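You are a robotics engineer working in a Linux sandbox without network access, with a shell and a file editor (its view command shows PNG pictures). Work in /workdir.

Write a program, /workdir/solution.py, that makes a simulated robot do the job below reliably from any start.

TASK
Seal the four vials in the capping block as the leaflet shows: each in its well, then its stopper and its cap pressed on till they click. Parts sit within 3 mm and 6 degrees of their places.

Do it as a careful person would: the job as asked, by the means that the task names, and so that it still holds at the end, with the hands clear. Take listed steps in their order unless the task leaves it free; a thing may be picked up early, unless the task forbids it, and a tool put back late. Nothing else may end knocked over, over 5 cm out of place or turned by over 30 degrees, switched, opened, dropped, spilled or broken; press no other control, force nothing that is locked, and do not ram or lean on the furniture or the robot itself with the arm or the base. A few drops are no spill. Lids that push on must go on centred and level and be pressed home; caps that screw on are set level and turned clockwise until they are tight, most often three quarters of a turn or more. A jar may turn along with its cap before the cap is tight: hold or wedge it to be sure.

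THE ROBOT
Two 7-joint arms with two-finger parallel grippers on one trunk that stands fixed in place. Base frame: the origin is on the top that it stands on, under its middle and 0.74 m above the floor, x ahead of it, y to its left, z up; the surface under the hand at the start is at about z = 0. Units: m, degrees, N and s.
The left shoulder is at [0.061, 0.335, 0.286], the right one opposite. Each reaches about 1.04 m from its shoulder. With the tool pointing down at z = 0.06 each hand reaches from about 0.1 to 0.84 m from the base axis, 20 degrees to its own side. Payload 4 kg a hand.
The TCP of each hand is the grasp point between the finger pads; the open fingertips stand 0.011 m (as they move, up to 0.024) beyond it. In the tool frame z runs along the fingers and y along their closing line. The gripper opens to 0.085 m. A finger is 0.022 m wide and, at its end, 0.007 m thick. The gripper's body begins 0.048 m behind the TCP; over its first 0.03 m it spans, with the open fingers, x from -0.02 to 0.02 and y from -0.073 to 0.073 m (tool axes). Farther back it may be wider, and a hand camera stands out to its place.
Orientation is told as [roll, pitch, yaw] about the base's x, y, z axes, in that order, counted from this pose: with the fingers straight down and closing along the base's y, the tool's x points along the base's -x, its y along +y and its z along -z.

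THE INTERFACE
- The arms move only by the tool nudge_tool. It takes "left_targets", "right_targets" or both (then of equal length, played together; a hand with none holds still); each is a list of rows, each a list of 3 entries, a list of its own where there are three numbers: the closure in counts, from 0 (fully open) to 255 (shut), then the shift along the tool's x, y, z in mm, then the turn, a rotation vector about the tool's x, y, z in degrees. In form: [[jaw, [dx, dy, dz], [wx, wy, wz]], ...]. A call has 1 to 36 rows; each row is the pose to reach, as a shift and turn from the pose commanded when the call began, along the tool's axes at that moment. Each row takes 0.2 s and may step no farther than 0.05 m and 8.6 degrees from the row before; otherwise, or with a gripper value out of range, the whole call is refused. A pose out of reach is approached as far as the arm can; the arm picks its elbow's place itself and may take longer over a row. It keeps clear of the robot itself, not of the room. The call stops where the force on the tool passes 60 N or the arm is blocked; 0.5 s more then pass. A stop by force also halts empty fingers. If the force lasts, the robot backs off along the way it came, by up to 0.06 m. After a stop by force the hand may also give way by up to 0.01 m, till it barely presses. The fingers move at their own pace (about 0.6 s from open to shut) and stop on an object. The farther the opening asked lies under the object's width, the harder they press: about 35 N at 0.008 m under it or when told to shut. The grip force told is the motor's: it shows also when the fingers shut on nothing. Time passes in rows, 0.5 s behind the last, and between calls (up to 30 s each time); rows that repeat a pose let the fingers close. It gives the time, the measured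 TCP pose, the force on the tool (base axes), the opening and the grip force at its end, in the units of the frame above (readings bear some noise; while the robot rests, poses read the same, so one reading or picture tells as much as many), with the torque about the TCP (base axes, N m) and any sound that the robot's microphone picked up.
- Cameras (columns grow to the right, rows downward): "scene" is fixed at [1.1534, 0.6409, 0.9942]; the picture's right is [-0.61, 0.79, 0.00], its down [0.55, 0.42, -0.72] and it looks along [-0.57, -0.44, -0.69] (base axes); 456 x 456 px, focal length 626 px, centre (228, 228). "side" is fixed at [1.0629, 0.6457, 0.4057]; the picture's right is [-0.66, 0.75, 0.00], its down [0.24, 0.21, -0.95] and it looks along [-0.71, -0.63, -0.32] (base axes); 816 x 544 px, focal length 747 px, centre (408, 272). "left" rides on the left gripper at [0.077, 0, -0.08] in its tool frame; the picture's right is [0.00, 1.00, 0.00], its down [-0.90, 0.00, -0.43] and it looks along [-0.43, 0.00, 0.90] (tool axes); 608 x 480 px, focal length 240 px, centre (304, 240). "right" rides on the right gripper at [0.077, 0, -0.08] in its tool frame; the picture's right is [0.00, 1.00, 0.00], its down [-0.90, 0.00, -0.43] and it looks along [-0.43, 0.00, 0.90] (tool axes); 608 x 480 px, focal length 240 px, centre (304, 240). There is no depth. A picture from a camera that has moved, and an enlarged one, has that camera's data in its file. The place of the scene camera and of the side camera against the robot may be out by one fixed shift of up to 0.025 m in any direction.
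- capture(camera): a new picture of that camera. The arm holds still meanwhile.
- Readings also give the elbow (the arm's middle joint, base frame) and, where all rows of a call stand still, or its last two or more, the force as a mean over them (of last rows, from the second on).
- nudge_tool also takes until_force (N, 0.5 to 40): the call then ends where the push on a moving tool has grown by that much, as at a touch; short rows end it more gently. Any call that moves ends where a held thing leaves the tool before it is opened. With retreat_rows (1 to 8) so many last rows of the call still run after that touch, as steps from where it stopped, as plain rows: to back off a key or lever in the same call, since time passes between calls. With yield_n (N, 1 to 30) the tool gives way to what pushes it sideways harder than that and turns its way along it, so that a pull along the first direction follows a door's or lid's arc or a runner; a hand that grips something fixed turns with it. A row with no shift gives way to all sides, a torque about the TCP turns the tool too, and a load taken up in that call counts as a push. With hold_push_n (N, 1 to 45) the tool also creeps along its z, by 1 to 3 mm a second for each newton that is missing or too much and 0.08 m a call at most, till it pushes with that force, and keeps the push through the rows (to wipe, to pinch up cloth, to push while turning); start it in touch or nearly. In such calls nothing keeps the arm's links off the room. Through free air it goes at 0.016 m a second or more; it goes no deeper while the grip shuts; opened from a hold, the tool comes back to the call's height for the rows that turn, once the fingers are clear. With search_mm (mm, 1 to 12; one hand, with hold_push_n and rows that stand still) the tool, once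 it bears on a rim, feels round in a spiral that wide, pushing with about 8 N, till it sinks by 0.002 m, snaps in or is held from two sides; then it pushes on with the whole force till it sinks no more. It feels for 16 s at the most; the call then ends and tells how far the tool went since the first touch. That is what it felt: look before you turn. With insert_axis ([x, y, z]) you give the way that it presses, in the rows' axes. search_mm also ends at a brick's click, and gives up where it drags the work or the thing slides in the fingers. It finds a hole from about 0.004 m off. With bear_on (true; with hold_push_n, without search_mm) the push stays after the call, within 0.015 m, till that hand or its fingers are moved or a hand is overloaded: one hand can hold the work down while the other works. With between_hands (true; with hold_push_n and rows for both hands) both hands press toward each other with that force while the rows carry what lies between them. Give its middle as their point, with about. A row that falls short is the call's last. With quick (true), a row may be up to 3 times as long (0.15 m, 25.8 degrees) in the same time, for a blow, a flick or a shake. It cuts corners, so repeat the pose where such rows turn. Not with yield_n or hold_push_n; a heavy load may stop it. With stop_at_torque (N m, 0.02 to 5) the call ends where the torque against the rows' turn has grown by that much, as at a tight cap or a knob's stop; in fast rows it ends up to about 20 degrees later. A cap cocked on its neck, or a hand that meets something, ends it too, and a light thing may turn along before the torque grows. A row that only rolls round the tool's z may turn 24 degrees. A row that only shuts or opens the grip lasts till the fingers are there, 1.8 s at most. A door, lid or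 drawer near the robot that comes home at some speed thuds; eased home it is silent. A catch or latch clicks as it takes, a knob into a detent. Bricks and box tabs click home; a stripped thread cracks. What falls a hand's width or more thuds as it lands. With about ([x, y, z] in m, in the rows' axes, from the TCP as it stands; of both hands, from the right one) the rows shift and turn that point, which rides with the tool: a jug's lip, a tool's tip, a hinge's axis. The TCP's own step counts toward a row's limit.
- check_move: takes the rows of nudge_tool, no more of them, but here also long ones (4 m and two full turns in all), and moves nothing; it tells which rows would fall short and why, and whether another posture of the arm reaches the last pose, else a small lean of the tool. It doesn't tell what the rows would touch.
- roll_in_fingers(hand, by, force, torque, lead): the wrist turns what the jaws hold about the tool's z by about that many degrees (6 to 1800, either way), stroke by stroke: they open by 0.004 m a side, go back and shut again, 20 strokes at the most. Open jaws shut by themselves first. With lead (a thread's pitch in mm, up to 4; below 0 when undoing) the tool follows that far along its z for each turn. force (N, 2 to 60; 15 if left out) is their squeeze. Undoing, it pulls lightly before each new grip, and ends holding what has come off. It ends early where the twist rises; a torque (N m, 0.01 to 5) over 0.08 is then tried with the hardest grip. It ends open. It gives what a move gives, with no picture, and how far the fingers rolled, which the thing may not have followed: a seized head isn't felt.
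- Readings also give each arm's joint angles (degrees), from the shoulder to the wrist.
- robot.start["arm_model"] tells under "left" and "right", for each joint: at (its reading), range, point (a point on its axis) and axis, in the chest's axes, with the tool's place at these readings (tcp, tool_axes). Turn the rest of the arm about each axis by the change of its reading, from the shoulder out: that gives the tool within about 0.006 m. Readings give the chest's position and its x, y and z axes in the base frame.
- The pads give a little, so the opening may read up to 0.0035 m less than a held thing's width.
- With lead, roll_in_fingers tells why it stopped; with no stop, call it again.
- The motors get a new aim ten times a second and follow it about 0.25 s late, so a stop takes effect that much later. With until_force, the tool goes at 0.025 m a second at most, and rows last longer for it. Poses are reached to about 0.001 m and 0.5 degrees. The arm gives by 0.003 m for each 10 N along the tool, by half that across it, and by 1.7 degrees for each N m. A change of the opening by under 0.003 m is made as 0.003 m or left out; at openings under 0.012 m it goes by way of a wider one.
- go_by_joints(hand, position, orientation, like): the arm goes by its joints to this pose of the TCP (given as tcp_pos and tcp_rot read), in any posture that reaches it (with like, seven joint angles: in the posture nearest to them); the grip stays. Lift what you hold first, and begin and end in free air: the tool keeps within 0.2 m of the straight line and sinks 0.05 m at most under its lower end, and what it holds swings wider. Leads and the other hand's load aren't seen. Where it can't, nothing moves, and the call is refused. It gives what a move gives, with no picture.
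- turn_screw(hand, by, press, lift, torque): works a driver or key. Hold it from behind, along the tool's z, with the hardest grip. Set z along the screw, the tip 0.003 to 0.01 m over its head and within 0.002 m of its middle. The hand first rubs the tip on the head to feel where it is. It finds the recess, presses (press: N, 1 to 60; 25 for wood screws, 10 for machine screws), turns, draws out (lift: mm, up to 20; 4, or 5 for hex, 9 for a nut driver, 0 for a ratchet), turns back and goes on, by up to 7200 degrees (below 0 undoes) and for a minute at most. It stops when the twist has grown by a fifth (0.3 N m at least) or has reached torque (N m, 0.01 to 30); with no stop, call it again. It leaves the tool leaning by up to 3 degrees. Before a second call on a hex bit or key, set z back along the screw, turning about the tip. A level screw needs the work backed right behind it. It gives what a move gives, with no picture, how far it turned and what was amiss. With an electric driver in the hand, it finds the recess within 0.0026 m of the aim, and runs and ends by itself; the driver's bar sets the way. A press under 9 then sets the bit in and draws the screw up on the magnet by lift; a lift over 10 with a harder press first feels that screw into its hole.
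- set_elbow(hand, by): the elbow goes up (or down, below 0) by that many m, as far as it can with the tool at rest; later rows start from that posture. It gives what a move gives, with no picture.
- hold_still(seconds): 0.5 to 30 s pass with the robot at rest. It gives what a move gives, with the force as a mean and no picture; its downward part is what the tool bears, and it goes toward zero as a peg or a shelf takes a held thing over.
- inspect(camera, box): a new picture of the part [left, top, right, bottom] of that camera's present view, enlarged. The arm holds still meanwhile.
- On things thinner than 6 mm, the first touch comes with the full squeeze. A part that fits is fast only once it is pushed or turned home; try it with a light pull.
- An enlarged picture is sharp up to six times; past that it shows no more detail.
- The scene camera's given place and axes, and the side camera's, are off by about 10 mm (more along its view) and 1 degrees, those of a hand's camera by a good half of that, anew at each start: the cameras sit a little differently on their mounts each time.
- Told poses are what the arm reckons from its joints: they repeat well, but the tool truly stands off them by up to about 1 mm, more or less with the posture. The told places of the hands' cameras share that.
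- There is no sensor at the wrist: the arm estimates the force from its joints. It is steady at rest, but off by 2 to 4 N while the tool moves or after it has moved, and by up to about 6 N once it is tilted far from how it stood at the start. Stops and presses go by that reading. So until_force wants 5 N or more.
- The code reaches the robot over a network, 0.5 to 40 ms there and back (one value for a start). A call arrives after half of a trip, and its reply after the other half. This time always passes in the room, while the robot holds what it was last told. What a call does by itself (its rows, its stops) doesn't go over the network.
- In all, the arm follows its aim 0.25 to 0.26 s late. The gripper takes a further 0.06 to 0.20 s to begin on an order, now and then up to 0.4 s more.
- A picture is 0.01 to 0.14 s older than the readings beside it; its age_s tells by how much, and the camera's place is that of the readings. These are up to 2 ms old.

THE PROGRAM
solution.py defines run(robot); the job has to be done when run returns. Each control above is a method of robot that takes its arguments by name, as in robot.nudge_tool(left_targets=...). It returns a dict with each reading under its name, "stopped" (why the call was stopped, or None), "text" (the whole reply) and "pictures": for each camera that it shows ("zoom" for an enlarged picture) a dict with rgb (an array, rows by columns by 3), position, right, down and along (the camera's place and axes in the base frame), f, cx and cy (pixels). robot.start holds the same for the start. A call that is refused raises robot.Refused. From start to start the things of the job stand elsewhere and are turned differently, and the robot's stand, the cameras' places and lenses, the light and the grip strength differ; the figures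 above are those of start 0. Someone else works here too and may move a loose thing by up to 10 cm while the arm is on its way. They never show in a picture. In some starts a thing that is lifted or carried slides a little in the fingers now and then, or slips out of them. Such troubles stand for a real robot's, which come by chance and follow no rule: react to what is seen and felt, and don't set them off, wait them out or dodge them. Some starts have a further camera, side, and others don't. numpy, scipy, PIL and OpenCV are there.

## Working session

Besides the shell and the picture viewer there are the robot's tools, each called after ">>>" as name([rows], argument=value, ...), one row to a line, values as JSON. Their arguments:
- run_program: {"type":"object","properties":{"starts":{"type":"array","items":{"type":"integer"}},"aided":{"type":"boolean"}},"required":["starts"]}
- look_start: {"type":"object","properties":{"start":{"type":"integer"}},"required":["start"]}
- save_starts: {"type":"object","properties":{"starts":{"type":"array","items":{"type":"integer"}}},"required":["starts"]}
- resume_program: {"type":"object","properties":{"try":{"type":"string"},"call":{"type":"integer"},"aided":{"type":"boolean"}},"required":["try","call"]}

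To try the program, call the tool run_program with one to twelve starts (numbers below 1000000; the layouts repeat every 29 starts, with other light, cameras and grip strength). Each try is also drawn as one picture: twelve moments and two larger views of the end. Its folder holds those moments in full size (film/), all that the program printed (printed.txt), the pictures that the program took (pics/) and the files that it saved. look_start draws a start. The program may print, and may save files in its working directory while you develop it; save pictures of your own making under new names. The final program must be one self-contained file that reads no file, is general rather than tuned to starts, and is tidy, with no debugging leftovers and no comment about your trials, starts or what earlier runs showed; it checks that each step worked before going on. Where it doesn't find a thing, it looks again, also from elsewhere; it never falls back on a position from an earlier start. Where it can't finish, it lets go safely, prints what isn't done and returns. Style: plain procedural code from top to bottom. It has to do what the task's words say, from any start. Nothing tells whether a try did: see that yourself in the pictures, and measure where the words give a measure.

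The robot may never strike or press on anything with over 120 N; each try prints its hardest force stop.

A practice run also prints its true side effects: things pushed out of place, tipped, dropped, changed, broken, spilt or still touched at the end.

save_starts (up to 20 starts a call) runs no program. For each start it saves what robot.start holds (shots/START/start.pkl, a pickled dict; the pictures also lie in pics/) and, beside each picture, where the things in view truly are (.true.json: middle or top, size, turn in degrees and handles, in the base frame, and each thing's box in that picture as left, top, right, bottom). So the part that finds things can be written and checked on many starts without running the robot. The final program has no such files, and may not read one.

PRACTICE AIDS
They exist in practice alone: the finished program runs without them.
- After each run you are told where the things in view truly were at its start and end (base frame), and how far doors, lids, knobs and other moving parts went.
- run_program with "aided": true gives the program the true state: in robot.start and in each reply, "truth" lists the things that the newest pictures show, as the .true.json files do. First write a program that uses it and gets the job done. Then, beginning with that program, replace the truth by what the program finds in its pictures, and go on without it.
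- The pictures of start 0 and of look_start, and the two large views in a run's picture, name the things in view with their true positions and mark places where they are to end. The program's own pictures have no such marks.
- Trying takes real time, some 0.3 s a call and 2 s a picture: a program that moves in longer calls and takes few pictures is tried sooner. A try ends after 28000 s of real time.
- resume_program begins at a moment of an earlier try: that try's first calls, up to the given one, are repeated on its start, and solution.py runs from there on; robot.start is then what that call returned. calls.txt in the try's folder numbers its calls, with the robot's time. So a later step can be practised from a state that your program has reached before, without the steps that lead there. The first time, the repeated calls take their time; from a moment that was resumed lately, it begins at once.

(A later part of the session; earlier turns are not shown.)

>>> run_program(starts=[301,312,323,334,345,356,367,378,389,400,411,422])

```text
start 301: the program ran to its end; ended at 404 s after 354 calls; force stops 0; side effects: none; picture: runs/036_start301/film.png
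truly, at the start (base frame, m): vial capping block middle [0.19, -0.128, 0.013], turned -89.0 degrees; large clear vial middle [0.303, -0.221, 0.044], turned 0.0 degrees; small amber vial middle [0.203, 0.234, 0.035], turned 150.0 degrees; small amber vial middle [0.296, 0.214, 0.035], turned -36.0 degrees; large clear vial middle [0.328, 0.038, 0.044], turned -43.0 degrees; orange vial stopper middle [0.344, -0.056, 0.006], turned -131.0 degrees; blue vial cap middle [0.39, -0.323, 0.007], turned -142.0 degrees; black vial stopper middle [0.121, 0.064, 0.006], turned -82.0 degrees; red vial cap middle [0.267, -0.049, 0.007], turned -5.0 degrees; black vial stopper middle [0.236, -0.393, 0.006], turned 62.0 degrees; red vial cap middle [0.308, -0.283, 0.007], turned -96.0 degrees; orange vial stopper middle [0.181, -0.413, 0.006], turned 26.0 degrees; blue vial cap middle [0.343, -0.118, 0.007], turned 152.0 degrees; vial sealing leaflet middle [0.537, -0.06, 0.133], turned -94.0 degrees
truly, at the end (base frame, m): vial capping block middle [0.191, -0.129, 0.013], turned -89.0 degrees; large clear vial middle [0.192, -0.23, 0.05], turned -7.0 degrees; small amber vial middle [0.19, -0.094, 0.041], turned 135.0 degrees; small amber vial middle [0.191, -0.163, 0.041], turned -89.0 degrees; large clear vial middle [0.189, -0.026, 0.05], turned -28.0 degrees; orange vial stopper middle [0.189, -0.026, 0.092], turned -109.0 degrees; blue vial cap middle [0.192, -0.23, 0.094], turned -139.0 degrees; black vial stopper middle [0.19, -0.094, 0.074], turned -105.0 degrees; red vial cap middle [0.19, -0.094, 0.076], turned 10.0 degrees; black vial stopper middle [0.191, -0.163, 0.074], turned 69.0 degrees; red vial cap middle [0.191, -0.163, 0.076], turned -102.0 degrees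; orange vial stopper middle [0.192, -0.23, 0.092], turned 49.0 degrees; blue vial cap middle [0.189, -0.026, 0.094], turned 136.0 degrees; blue pump cover middle [0.38, 0.645, 0.011], turned -90.0 degrees; syrup pump leaflet middle [0.549, 0.495, 0.133], turned -90.0 degrees; red scrap tray middle [0.215, 0.695, 0.014], turned -90.0 degrees
All four vials are sealed.

start 312: the program ran to its end; ended at 403 s after 365 calls; force stops 0; side effects: none; picture: runs/036_start312/film.png
truly, at the start (base frame, m): vial capping block middle [0.2, -0.025, 0.013], turned -90.0 degrees; large clear vial middle [0.348, 0.201, 0.044], turned -126.0 degrees; small amber vial middle [0.246, 0.22, 0.035], turned -127.0 degrees; small amber vial middle [0.289, 0.12, 0.035], turned 59.0 degrees; large clear vial middle [0.067, 0.216, 0.044], turned 8.0 degrees; orange vial stopper middle [0.258, -0.258, 0.006], turned -138.0 degrees; blue vial cap middle [0.363, -0.224, 0.007], turned 51.0 degrees; black vial stopper middle [0.12, -0.008, 0.006], turned 47.0 degrees; red vial cap middle [0.318, -0.056, 0.007], turned 121.0 degrees; black vial stopper middle [0.273, -0.13, 0.006], turned -1.0 degrees; red vial cap middle [0.005, -0.1, 0.007], turned -116.0 degrees; orange vial stopper middle [0.086, 0.112, 0.006], turned -175.0 degrees; blue vial cap middle [0.194, -0.373, 0.007], turned -166.0 degrees; vial sealing leaflet middle [0.545, -0.074, 0.133], turned -98.0 degrees
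truly, at the end (base frame, m): vial capping block middle [0.2, -0.025, 0.013], turned -90.0 degrees; large clear vial middle [0.2, 0.077, 0.05], turned -119.0 degrees; small amber vial middle [0.2, -0.06, 0.041], turned -135.0 degrees; small amber vial middle [0.2, 0.008, 0.041], turned 59.0 degrees; large clear vial middle [0.2, -0.128, 0.05], turned -141.0 degrees; orange vial stopper middle [0.2, -0.128, 0.092], turned -137.0 degrees; blue vial cap middle [0.2, -0.128, 0.094], turned 36.0 degrees; black vial stopper middle [0.2, 0.008, 0.074], turned 32.0 degrees; red vial cap middle [0.2, -0.06, 0.076], turned 106.0 degrees; black vial stopper middle [0.2, -0.06, 0.074], turned -1.0 degrees; red vial cap middle [0.2, 0.008, 0.076], turned -86.0 degrees; orange vial stopper middle [0.2, 0.077, 0.092], turned 164.0 degrees; blue vial cap middle [0.2, 0.077, 0.094], turned 179.0 degrees; syrup pump leaflet middle [0.549, 0.595, 0.133], turned -90.0 degrees; brass pump nut middle [0.37, 0.635, 0.007], turned 180.0 degrees; white pump rotor middle [0.37, 0.505, 0.018], turned -90.0 degrees
All four vials are sealed.

start 323: the program ran to its end; ended at 519 s after 422 calls; force stops 0; side effects: none; picture: runs/036_start323/film.png
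truly, at the start (base frame, m): vial capping block middle [0.002, -0.565, 0.013], turned 85.0 degrees; large clear vial middle [0.277, -0.334, 0.044], turned 9.0 degrees; small amber vial middle [0.297, -0.238, 0.035], turned 26.0 degrees; small amber vial middle [0.188, -0.391, 0.035], turned -116.0 degrees; large clear vial middle [-0.021, -0.229, 0.044], turned 164.0 degrees; orange vial stopper middle [0.152, -0.516, 0.006], turned -125.0 degrees; blue vial cap middle [0.117, -0.64, 0.007], turned -58.0 degrees; black vial stopper middle [0.153, -0.26, 0.006], turned -47.0 degrees; red vial cap middle [0.19, -0.726, 0.007], turned -81.0 degrees; black vial stopper middle [0.243, -0.489, 0.006], turned 124.0 degrees; red vial cap middle [0.237, -0.596, 0.007], turned 38.0 degrees; orange vial stopper middle [0.409, -0.756, 0.006], turned -147.0 degrees; blue vial cap middle [0.358, -0.479, 0.007], turned 26.0 degrees; cracked brown pump rotor middle [0.37, 0.015, 0.018], turned -90.0 degrees; white pump rotor middle [0.37, 0.105, 0.018], turned -90.0 degrees; white pump rotor middle [0.2, 0.03, 0.018], turned -90.0 degrees
truly, at the end (base frame, m): vial capping block middle [0.002, -0.565, 0.013], turned 85.0 degrees; large clear vial middle [-0.007, -0.666, 0.05], turned -96.0 degrees; small amber vial middle [-0.001, -0.599, 0.041], turned -95.0 degrees; small amber vial middle [0.005, -0.531, 0.041], turned 161.0 degrees; large clear vial middle [0.012, -0.463, 0.05], turned -76.0 degrees; orange vial stopper middle [0.012, -0.463, 0.092], turned -170.0 degrees; blue vial cap middle [0.012, -0.463, 0.094], turned -88.0 degrees; black vial stopper middle [0.005, -0.531, 0.074], turned 148.0 degrees; red vial cap middle [-0.001, -0.599, 0.076], turned -111.0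 degrees; black vial stopper middle [-0.001, -0.599, 0.074], turned 64.0 degrees; red vial cap middle [0.005, -0.531, 0.076], turned -7.0 degrees; orange vial stopper middle [-0.007, -0.666, 0.092], turned 160.0 degrees; blue vial cap middle [-0.007, -0.666, 0.094], turned -49.0 degrees
All four vials are sealed.

start 334: the program ran to its end; ended at 498 s after 420 calls; force stops 0; side effects: none; picture: runs/036_start334/film.png
truly, at the start (base frame, m): vial capping block middle [0.225, -0.405, 0.013], turned -83.0 degrees; large clear vial middle [0.336, -0.248, 0.044], turned -28.0 degrees; small amber vial middle [0.248, -0.093, 0.035], turned -51.0 degrees; small amber vial middle [0.142, -0.096, 0.035], turned 112.0 degrees; large clear vial middle [0.382, -0.362, 0.044], turned 141.0 degrees; orange vial stopper middle [0.374, -0.508, 0.006], turned 165.0 degrees; blue vial cap middle [0.327, -0.617, 0.007], turned 173.0 degrees; black vial stopper middle [0.097, -0.25, 0.006], turned 42.0 degrees; red vial cap middle [0.36, -0.455, 0.007], turned 179.0 degrees; black vial stopper middle [0.131, -0.802, 0.006], turned 24.0 degrees; red vial cap middle [0.149, -0.702, 0.007], turned 143.0 degrees; orange vial stopper middle [0.23, -0.651, 0.006], turned 29.0 degrees; blue vial cap middle [0.304, -0.775, 0.007], turned -88.0 degrees; vial sealing leaflet middle [0.556, -0.497, 0.133], turned -84.0 degrees; cracked brown pump rotor middle [0.37, 0.015, 0.018], turned -90.0 degrees; white pump rotor middle [0.37, 0.105, 0.018], turned -90.0 degrees
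truly, at the end (base frame, m): vial capping block middle [0.225, -0.405, 0.013], turned -83.0 degrees; large clear vial middle [0.212, -0.304, 0.05], turned -35.0 degrees; small amber vial middle [0.221, -0.372, 0.041], turned -74.0 degrees; small amber vial middle [0.23, -0.438, 0.041], turned -24.0 degrees; large clear vial middle [0.239, -0.507, 0.05], turned 96.0 degrees; orange vial stopper middle [0.212, -0.304, 0.092], turned -129.0 degrees; blue vial cap middle [0.212, -0.304, 0.094], turned -134.0 degrees; black vial stopper middle [0.221, -0.372, 0.074], turned 4.0 degrees; red vial cap middle [0.221, -0.372, 0.076], turned -167.0 degrees; black vial stopper middle [0.23, -0.438, 0.074], turned 107.0 degrees; red vial cap middle [0.23, -0.438, 0.076], turned -180.0 degrees; orange vial stopper middle [0.239, -0.507, 0.092], turned 42.0 degrees; blue vial cap middle [0.239, -0.507, 0.094], turned -73.0 degrees; vial sealing leaflet middle [0.556, -0.497, 0.133], turned -84.0 degrees
All four vials are sealed.

start 345: the program ran to its end; ended at 857 s after 715 calls; force stops 0; side effects: none; picture: runs/036_start345/film.png
truly, at the start (base frame, m): vial capping block middle [0.2, -0.025, 0.013], turned -90.0 degrees; large clear vial middle [0.32, 0.163, 0.044], turned -138.0 degrees; small amber vial middle [0.198, 0.243, 0.035], turned -164.0 degrees; small amber vial middle [0.14, 0.17, 0.035], turned 141.0 degrees; large clear vial middle [0.347, 0.283, 0.044], turned -65.0 degrees; orange vial stopper middle [0.105, 0.076, 0.006], turned -84.0 degrees; blue vial cap middle [0.336, -0.131, 0.007], turned -40.0 degrees; black vial stopper middle [0.273, 0.311, 0.006], turned 120.0 degrees; red vial cap middle [0.384,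 0.012, 0.007], turned 37.0 degrees; black vial stopper middle [0.126, -0.18, 0.006], turned -68.0 degrees; red vial cap middle [0.054, -0.091, 0.007], turned 159.0 degrees; orange vial stopper middle [0.31, -0.039, 0.006], turned 145.0 degrees; blue vial cap middle [0.288, 0.035, 0.007], turned -155.0 degrees; vial sealing leaflet middle [0.536, -0.052, 0.133], turned -92.0 degrees; cracked brown pump rotor middle [0.37, 0.415, 0.018], turned -90.0 degrees
truly, at the end (base frame, m): vial capping block middle [0.2, -0.025, 0.013], turned -90.0 degrees; large clear vial middle [0.2, 0.077, 0.05], turned -130.0 degrees; small amber vial middle [0.2, 0.009, 0.041], turned -168.0 degrees; small amber vial middle [0.215, -0.064, 0.045], turned 109.0 degrees; large clear vial middle [0.2, -0.127, 0.05], turned -137.0 degrees; orange vial stopper middle [0.105, 0.076, 0.006], turned -84.0 degrees; blue vial cap middle [0.336, -0.131, 0.007], turned -40.0 degrees; black vial stopper middle [0.2, 0.009, 0.074], turned 113.0 degrees; red vial cap middle [0.384, 0.012, 0.007], turned 37.0 degrees; black vial stopper middle [0.148, -0.06, 0.006], turned -139.0 degrees; red vial cap middle [0.054, -0.091, 0.007], turned 159.0 degrees; orange vial stopper middle [0.2, 0.077, 0.092], turned 167.0 degrees; blue vial cap middle [0.288, 0.035, 0.007], turned -155.0 degrees; syrup pump leaflet middle [0.549, 0.595, 0.133], turned -90.0 degrees; brass pump nut middle [0.37, 0.635, 0.007], turned 180.0 degrees; brass pump nut middle [0.37, 0.575, 0.007], turned 180.0 degrees
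The black stopper did not click; it may have fallen off.
Stopped: not found: the black stopper
Not done in well 1: cap
Not done in well 2: cap
Not done in well 3: stopper, cap
Not done in well 4: stopper, cap

start 356: the program ran to its end; ended at 435 s after 373 calls; force stops 0; side effects: none; picture: runs/036_start356/film.png
truly, at the start (base frame, m): vial capping block middle [0.2, -0.125, 0.013], turned -90.0 degrees; large clear vial middle [0.28, 0.076, 0.044], turned 106.0 degrees; small amber vial middle [0.351, -0.173, 0.035], turned -50.0 degrees; small amber vial middle [0.409, 0.082, 0.035], turned 89.0 degrees; large clear vial middle [0.119, 0.245, 0.044], turned 102.0 degrees; orange vial stopper middle [0.192, 0.112, 0.006], turned -21.0 degrees; blue vial cap middle [0.045, -0.209, 0.007], turned -47.0 degrees; black vial stopper middle [0.421, -0.033, 0.006], turned -103.0 degrees; red vial cap middle [0.209, 0.055, 0.007], turned -9.0 degrees; black vial stopper middle [0.088, -0.145, 0.006], turned -8.0 degrees; red vial cap middle [0.29, -0.275, 0.007], turned -52.0 degrees; orange vial stopper middle [0.281, -0.097, 0.006], turned 26.0 degrees; blue vial cap middle [0.247, -0.481, 0.007], turned 88.0 degrees; vial sealing leaflet middle [0.56, -0.179, 0.133], turned -90.0 degrees
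truly, at the end (base frame, m): vial capping block middle [0.2, -0.125, 0.013], turned -90.0 degrees; large clear vial middle [0.2, -0.024, 0.05], turned 114.0 degrees; small amber vial middle [0.2, -0.16, 0.041], turned -64.0 degrees; small amber vial middle [0.2, -0.091, 0.041], turned 52.0 degrees; large clear vial middle [0.2, -0.227, 0.05], turned 124.0 degrees; orange vial stopper middle [0.2, -0.024, 0.092], turned -28.0 degrees; blue vial cap middle [0.2, -0.227, 0.094], turned -32.0 degrees; black vial stopper middle [0.2, -0.16, 0.074], turned -132.0 degrees; red vial cap middle [0.2, -0.091, 0.076], turned -17.0 degrees; black vial stopper middle [0.2, -0.091, 0.074], turned 7.0 degrees; red vial cap middle [0.2, -0.16, 0.076], turned -59.0 degrees; orange vial stopper middle [0.2, -0.227, 0.092], turned 11.0 degrees; blue vial cap middle [0.2, -0.024, 0.094], turned -159.0 degrees; blue pump cover middle [0.38, 0.645, 0.011], turned -90.0 degrees; syrup pump leaflet middle [0.549, 0.495, 0.133], turned -90.0 degrees; brass pump nut middle [0.37, 0.535, 0.007], turned 180.0 degrees
All four vials are sealed.

start 367: the program ran to its end; ended at 409 s after 374 calls; force stops 0; side effects: none; picture: runs/036_start367/film.png
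truly, at the start (base frame, m): vial capping block middle [0.206, 0.043, 0.013], turned -92.0 degrees; large clear vial middle [0.194, 0.421, 0.044], turned -127.0 degrees; small amber vial middle [0.342, 0.173, 0.035], turned -23.0 degrees; small amber vial middle [0.231, 0.327, 0.035], turned 21.0 degrees; large clear vial middle [0.32, 0.333, 0.044], turned 81.0 degrees; orange vial stopper middle [0.078, 0.018, 0.006], turned 172.0 degrees; blue vial cap middle [0.336, 0.081, 0.007], turned 30.0 degrees; black vial stopper middle [0.35, -0.082, 0.006], turned -16.0 degrees; red vial cap middle [0.32, -0.154, 0.007], turned 142.0 degrees; black vial stopper middle [0.199, 0.237, 0.006], turned -78.0 degrees; red vial cap middle [0.047, -0.228, 0.007], turned -73.0 degrees; orange vial stopper middle [0.065, 0.171, 0.006], turned -126.0 degrees; blue vial cap middle [0.108, -0.164, 0.007], turned 56.0 degrees; cracked brown pump rotor middle [0.37, 0.515, 0.018], turned -90.0 degrees; vial sealing leaflet middle [0.529, 0.054, 0.133], turned -91.0 degrees; white pump rotor middle [0.37, 0.605, 0.018], turned -90.0 degrees
truly, at the end (base frame, m): vial capping block middle [0.206, 0.043, 0.013], turned -92.0 degrees; large clear vial middle [0.203, -0.058, 0.05], turned -22.0 degrees; small amber vial middle [0.207, 0.077, 0.041], turned -16.0 degrees; small amber vial middle [0.205, 0.01, 0.041], turned 14.0 degrees; large clear vial middle [0.21, 0.146, 0.05], turned 88.0 degrees; orange vial stopper middle [0.21, 0.146, 0.092], turned -137.0 degrees; blue vial cap middle [0.21, 0.146, 0.094], turned 44.0 degrees; black vial stopper middle [0.205, 0.01, 0.074], turned 15.0 degrees; red vial cap middle [0.207, 0.077, 0.076], turned 180.0 degrees; black vial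 stopper middle [0.207, 0.077, 0.074], turned -87.0 degrees; red vial cap middle [0.205, 0.01, 0.076], turned -35.0 degrees; orange vial stopper middle [0.203, -0.058, 0.092], turned -155.0 degrees; blue vial cap middle [0.203, -0.058, 0.094], turned 71.0 degrees; syrup pump leaflet middle [0.549, 0.695, 0.133], turned -90.0 degrees; white pump rotor middle [0.37, 0.605, 0.018], turned -90.0 degrees; brass pump nut middle [0.37, 0.675, 0.007], turned 180.0 degrees
All four vials are sealed.

start 378: the program ran to its end; ended at 370 s after 348 calls; force stops 0; side effects: none; picture: runs/036_start378/film.png
truly, at the start (base frame, m): vial capping block middle [0.363, 0.098, 0.013], turned -178.0 degrees; large clear vial middle [0.627, 0.076, 0.044], turned 127.0 degrees; small amber vial middle [0.422, 0.199, 0.035], turned 82.0 degrees; small amber vial middle [0.746, 0.237, 0.035], turned 70.0 degrees; large clear vial middle [0.727, 0.021, 0.044], turned 11.0 degrees; orange vial stopper middle [0.337, 0.184, 0.006], turned 167.0 degrees; blue vial cap middle [0.402, -0.058, 0.007], turned -104.0 degrees; black vial stopper middle [0.495, -0.097, 0.006], turned -61.0 degrees; red vial cap middle [0.24, -0.042, 0.007], turned -108.0 degrees; black vial stopper middle [0.175, 0.126, 0.006], turned 19.0 degrees; red vial cap middle [0.138, -0.041, 0.007], turned 121.0 degrees; orange vial stopper middle [0.091, 0.118, 0.006], turned 128.0 degrees; blue vial cap middle [0.256, 0.203, 0.007], turned 160.0 degrees; vial sealing leaflet middle [0.428, -0.25, 0.133], turned 174.0 degrees
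truly, at the end (base frame, m): vial capping block middle [0.363, 0.098, 0.013], turned -178.0 degrees; large clear vial middle [0.465, 0.101, 0.05], turned 120.0 degrees; small amber vial middle [0.329, 0.097, 0.041], turned 60.0 degrees; small amber vial middle [0.397, 0.1, 0.041], turned 40.0 degrees; large clear vial middle [0.261, 0.095, 0.05], turned 18.0 degrees; orange vial stopper middle [0.465, 0.101, 0.092], turned 167.0 degrees; blue vial cap middle [0.261, 0.095, 0.096], turned -75.0 degrees; black vial stopper middle [0.397, 0.1, 0.074], turned -54.0 degrees; red vial cap middle [0.397, 0.1, 0.076], turned -117.0 degrees; black vial stopper middle [0.329, 0.097, 0.074], turned 4.0 degrees; red vial cap middle [0.329, 0.097, 0.076], turned 105.0 degrees; orange vial stopper middle [0.261, 0.095, 0.092], turned 104.0 degrees; blue vial cap middle [0.465, 0.101, 0.096], turned 138.0 degrees
All four vials are sealed.

start 389: the program ran to its end; ended at 410 s after 357 calls; force stops 0; side effects: none; picture: runs/036_start389/film.png
truly, at the start (base frame, m): vial capping block middle [0.184, 0.11, 0.013], turned -138.0 degrees; large clear vial middle [0.214, -0.024, 0.044], turned 92.0 degrees; small amber vial middle [0.448, 0.186, 0.035], turned -30.0 degrees; small amber vial middle [0.345, 0.371, 0.035], turned 75.0 degrees; large clear vial middle [0.193, 0.387, 0.044], turned -146.0 degrees; orange vial stopper middle [0.358, 0.047, 0.006], turned -73.0 degrees; blue vial cap middle [0.083, -0.125, 0.007], turned 43.0 degrees; black vial stopper middle [0.514, 0.307, 0.006], turned -97.0 degrees; red vial cap middle [-0.096, 0.107, 0.007], turned 139.0 degrees; black vial stopper middle [0.061, 0.173, 0.006], turned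 110.0 degrees; red vial cap middle [0.131, -0.054, 0.007], turned -34.0 degrees; orange vial stopper middle [0.28, 0.083, 0.006], turned -146.0 degrees; blue vial cap middle [0.155, 0.248, 0.007], turned -111.0 degrees; vial sealing leaflet middle [0.441, -0.133, 0.133], turned -132.0 degrees; white pump rotor middle [0.516, 0.445, 0.018], turned -135.0 degrees; cracked brown pump rotor middle [0.626, 0.315, 0.018], turned -135.0 degrees
truly, at the end (base frame, m): vial capping block middle [0.184, 0.111, 0.013], turned -138.0 degrees; large clear vial middle [0.259, 0.18, 0.05], turned 100.0 degrees; small amber vial middle [0.209, 0.134, 0.041], turned -7.0 degrees; small amber vial middle [0.159, 0.088, 0.041], turned 83.0 degrees; large clear vial middle [0.109, 0.042, 0.05], turned -79.0 degrees; orange vial stopper middle [0.259, 0.18, 0.092], turned -57.0 degrees; blue vial cap middle [0.109, 0.042, 0.094], turned 140.0 degrees; black vial stopper middle [0.159, 0.088, 0.074], turned -67.0 degrees; red vial cap middle [0.209, 0.134, 0.076], turned -146.0 degrees; black vial stopper middle [0.209, 0.134, 0.074], turned 94.0 degrees; red vial cap middle [0.159, 0.088, 0.076], turned -12.0 degrees; orange vial stopper middle [0.109, 0.042, 0.092], turned -124.0 degrees; blue vial cap middle [0.259, 0.18, 0.094], turned -125.0 degrees
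All four vials are sealed.

start 400: the program ran to its end; ended at 417 s after 379 calls; force stops 0; side effects: none; picture: runs/036_start400/film.png
truly, at the start (base frame, m): vial capping block middle [0.205, -0.006, 0.013], turned -97.0 degrees; large clear vial middle [0.295, 0.198, 0.044], turned 139.0 degrees; small amber vial middle [0.072, 0.23, 0.035], turned 121.0 degrees; small amber vial middle [0.344, 0.03, 0.035], turned 17.0 degrees; large clear vial middle [0.087, 0.096, 0.044], turned -139.0 degrees; orange vial stopper middle [0.083, -0.112, 0.006], turned 125.0 degrees; blue vial cap middle [0.286, -0.409, 0.007], turned 59.0 degrees; black vial stopper middle [0.304, -0.187, 0.006], turned 93.0 degrees; red vial cap middle [0.385, -0.045, 0.007], turned -174.0 degrees; black vial stopper middle [0.332, -0.239, 0.006], turned 144.0 degrees; red vial cap middle [0.097, -0.031, 0.007], turned 106.0 degrees; orange vial stopper middle [0.322, -0.12, 0.006], turned 16.0 degrees; blue vial cap middle [0.121, -0.235, 0.007], turned -63.0 degrees; vial sealing leaflet middle [0.554, 0.006, 0.133], turned -82.0 degrees
truly, at the end (base frame, m): vial capping block middle [0.205, -0.006, 0.013], turned -97.0 degrees; large clear vial middle [0.218, 0.095, 0.05], turned 139.0 degrees; small amber vial middle [0.21, 0.028, 0.041], turned -37.0 degrees; small amber vial middle [0.201, -0.04, 0.041], turned 35.0 degrees; large clear vial middle [0.192, -0.107, 0.05], turned -162.0 degrees; orange vial stopper middle [0.192, -0.107, 0.092], turned 139.0 degrees; blue vial cap middle [0.192, -0.107, 0.094], turned 66.0 degrees; black vial stopper middle [0.201, -0.04, 0.074], turned 85.0 degrees; red vial cap middle [0.201, -0.04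, 0.076], turned 163.0 degrees; black vial stopper middle [0.21, 0.028, 0.074], turned -168.0 degrees; red vial cap middle [0.21, 0.028, 0.076], turned 144.0 degrees; orange vial stopper middle [0.218, 0.095, 0.092], turned 47.0 degrees; blue vial cap middle [0.218, 0.095, 0.094], turned -71.0 degrees; syrup pump leaflet middle [0.549, 0.595, 0.133], turned -90.0 degrees; brass pump nut middle [0.37, 0.635, 0.007], turned 180.0 degrees; white pump rotor middle [0.37, 0.505, 0.018], turned -90.0 degrees
All four vials are sealed.

start 411: the program ran to its end; ended at 416 s after 367 calls; force stops 0; side effects: none; picture: runs/036_start411/film.png
truly, at the start (base frame, m): vial capping block middle [0.183, 0.025, 0.013], turned -99.0 degrees; large clear vial middle [0.251, 0.254, 0.044], turned -60.0 degrees; small amber vial middle [0.362, 0.341, 0.035], turned -68.0 degrees; small amber vial middle [0.163, 0.375, 0.035], turned -79.0 degrees; large clear vial middle [0.416, 0.264, 0.044], turned 99.0 degrees; orange vial stopper middle [0.309, -0.067, 0.006], turned -164.0 degrees; blue vial cap middle [0.17, -0.247, 0.007], turned -95.0 degrees; black vial stopper middle [0.278, 0.005, 0.006], turned -46.0 degrees; red vial cap middle [0.326, -0.286, 0.007], turned -106.0 degrees; black vial stopper middle [0.398, 0.006, 0.006], turned -165.0 degrees; red vial cap middle [0.267, -0.159, 0.007], turned -4.0 degrees; orange vial stopper middle [0.348, 0.113, 0.006], turned 79.0 degrees; blue vial cap middle [0.178, -0.392, 0.007], turned -79.0 degrees; vial sealing leaflet middle [0.55, -0.058, 0.133], turned -86.0 degrees
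truly, at the end (base frame, m): vial capping block middle [0.183, 0.025, 0.013], turned -99.0 degrees; large clear vial middle [0.199, 0.126, 0.05], turned -58.0 degrees; small amber vial middle [0.178, -0.008, 0.041], turned -140.0 degrees; small amber vial middle [0.189, 0.059, 0.041], turned -139.0 degrees; large clear vial middle [0.168, -0.076, 0.05], turned 32.0 degrees; orange vial stopper middle [0.168, -0.076, 0.092], turned -142.0 degrees; blue vial cap middle [0.168, -0.076, 0.094], turned -86.0 degrees; black vial stopper middle [0.178, -0.008, 0.074], turned -32.0 degrees; red vial cap middle [0.178, -0.008, 0.076], turned -114.0 degrees; black vial stopper middle [0.189, 0.059, 0.074], turned -135.0 degrees; red vial cap middle [0.189, 0.059, 0.076], turned -3.0 degrees; orange vial stopper middle [0.199, 0.126, 0.092], turned 96.0 degrees; blue vial cap middle [0.2, 0.126, 0.096], turned -111.0 degrees; syrup pump leaflet middle [0.549, 0.645, 0.133], turned -90.0 degrees; white pump rotor middle [0.37, 0.555, 0.018], turned -90.0 degrees; brass pump nut middle [0.37, 0.685, 0.007], turned 180.0 degrees
All four vials are sealed.

start 422: the program ran to its end; ended at 373 s after 340 calls; force stops 0; side effects: none; picture: runs/036_start422/film.png
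truly, at the start (base frame, m): vial capping block middle [0.363, 0.174, 0.013], turned -152.0 degrees; large clear vial middle [0.567, 0.065, 0.044], turned 115.0 degrees; small amber vial middle [0.598, -0.054, 0.035], turned 105.0 degrees; small amber vial middle [0.578, 0.187, 0.035], turned 65.0 degrees; large clear vial middle [0.663, 0.023, 0.044], turned -87.0 degrees; orange vial stopper middle [0.228, 0.036, 0.006], turned 67.0 degrees; blue vial cap middle [0.067, 0.155, 0.007], turned 139.0 degrees; black vial stopper middle [0.391, 0.023, 0.006], turned 144.0 degrees; red vial cap middle [0.084, 0.083, 0.007], turned 86.0 degrees; black vial stopper middle [0.45, -0.028, 0.006], turned -45.0 degrees; red vial cap middle [0.12, 0.006, 0.007], turned -87.0 degrees; orange vial stopper middle [0.298, 0.018, 0.006], turned 2.0 degrees; blue vial cap middle [0.197, -0.07, 0.007], turned -165.0 degrees; vial sealing leaflet middle [0.431, -0.239, 0.133], turned -171.0 degrees; cracked brown pump rotor middle [0.815, -0.07, 0.018], turned -180.0 degrees
truly, at the end (base frame, m): vial capping block middle [0.363, 0.174, 0.013], turned -152.0 degrees; large clear vial middle [0.454, 0.221, 0.05], turned 122.0 degrees; small amber vial middle [0.394, 0.19, 0.041], turned 112.0 degrees; small amber vial middle [0.333, 0.159, 0.041], turned 50.0 degrees; large clear vial middle [0.273, 0.127, 0.05], turned -108.0 degrees; orange vial stopper middle [0.273, 0.127, 0.092], turned 82.0 degrees; blue vial cap middle [0.273, 0.127, 0.094], turned 115.0 degrees; black vial stopper middle [0.333, 0.159, 0.074], turned 152.0 degrees; red vial cap middle [0.333, 0.159, 0.078], turned 64.0 degrees; black vial stopper middle [0.394, 0.19, 0.074], turned -22.0 degrees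; red vial cap middle [0.394, 0.19, 0.076], turned -103.0 degrees; orange vial stopper middle [0.454, 0.221, 0.092], turned 40.0 degrees; blue vial cap middle [0.454, 0.221, 0.094], turned -112.0 degrees
All four vials are sealed.
```

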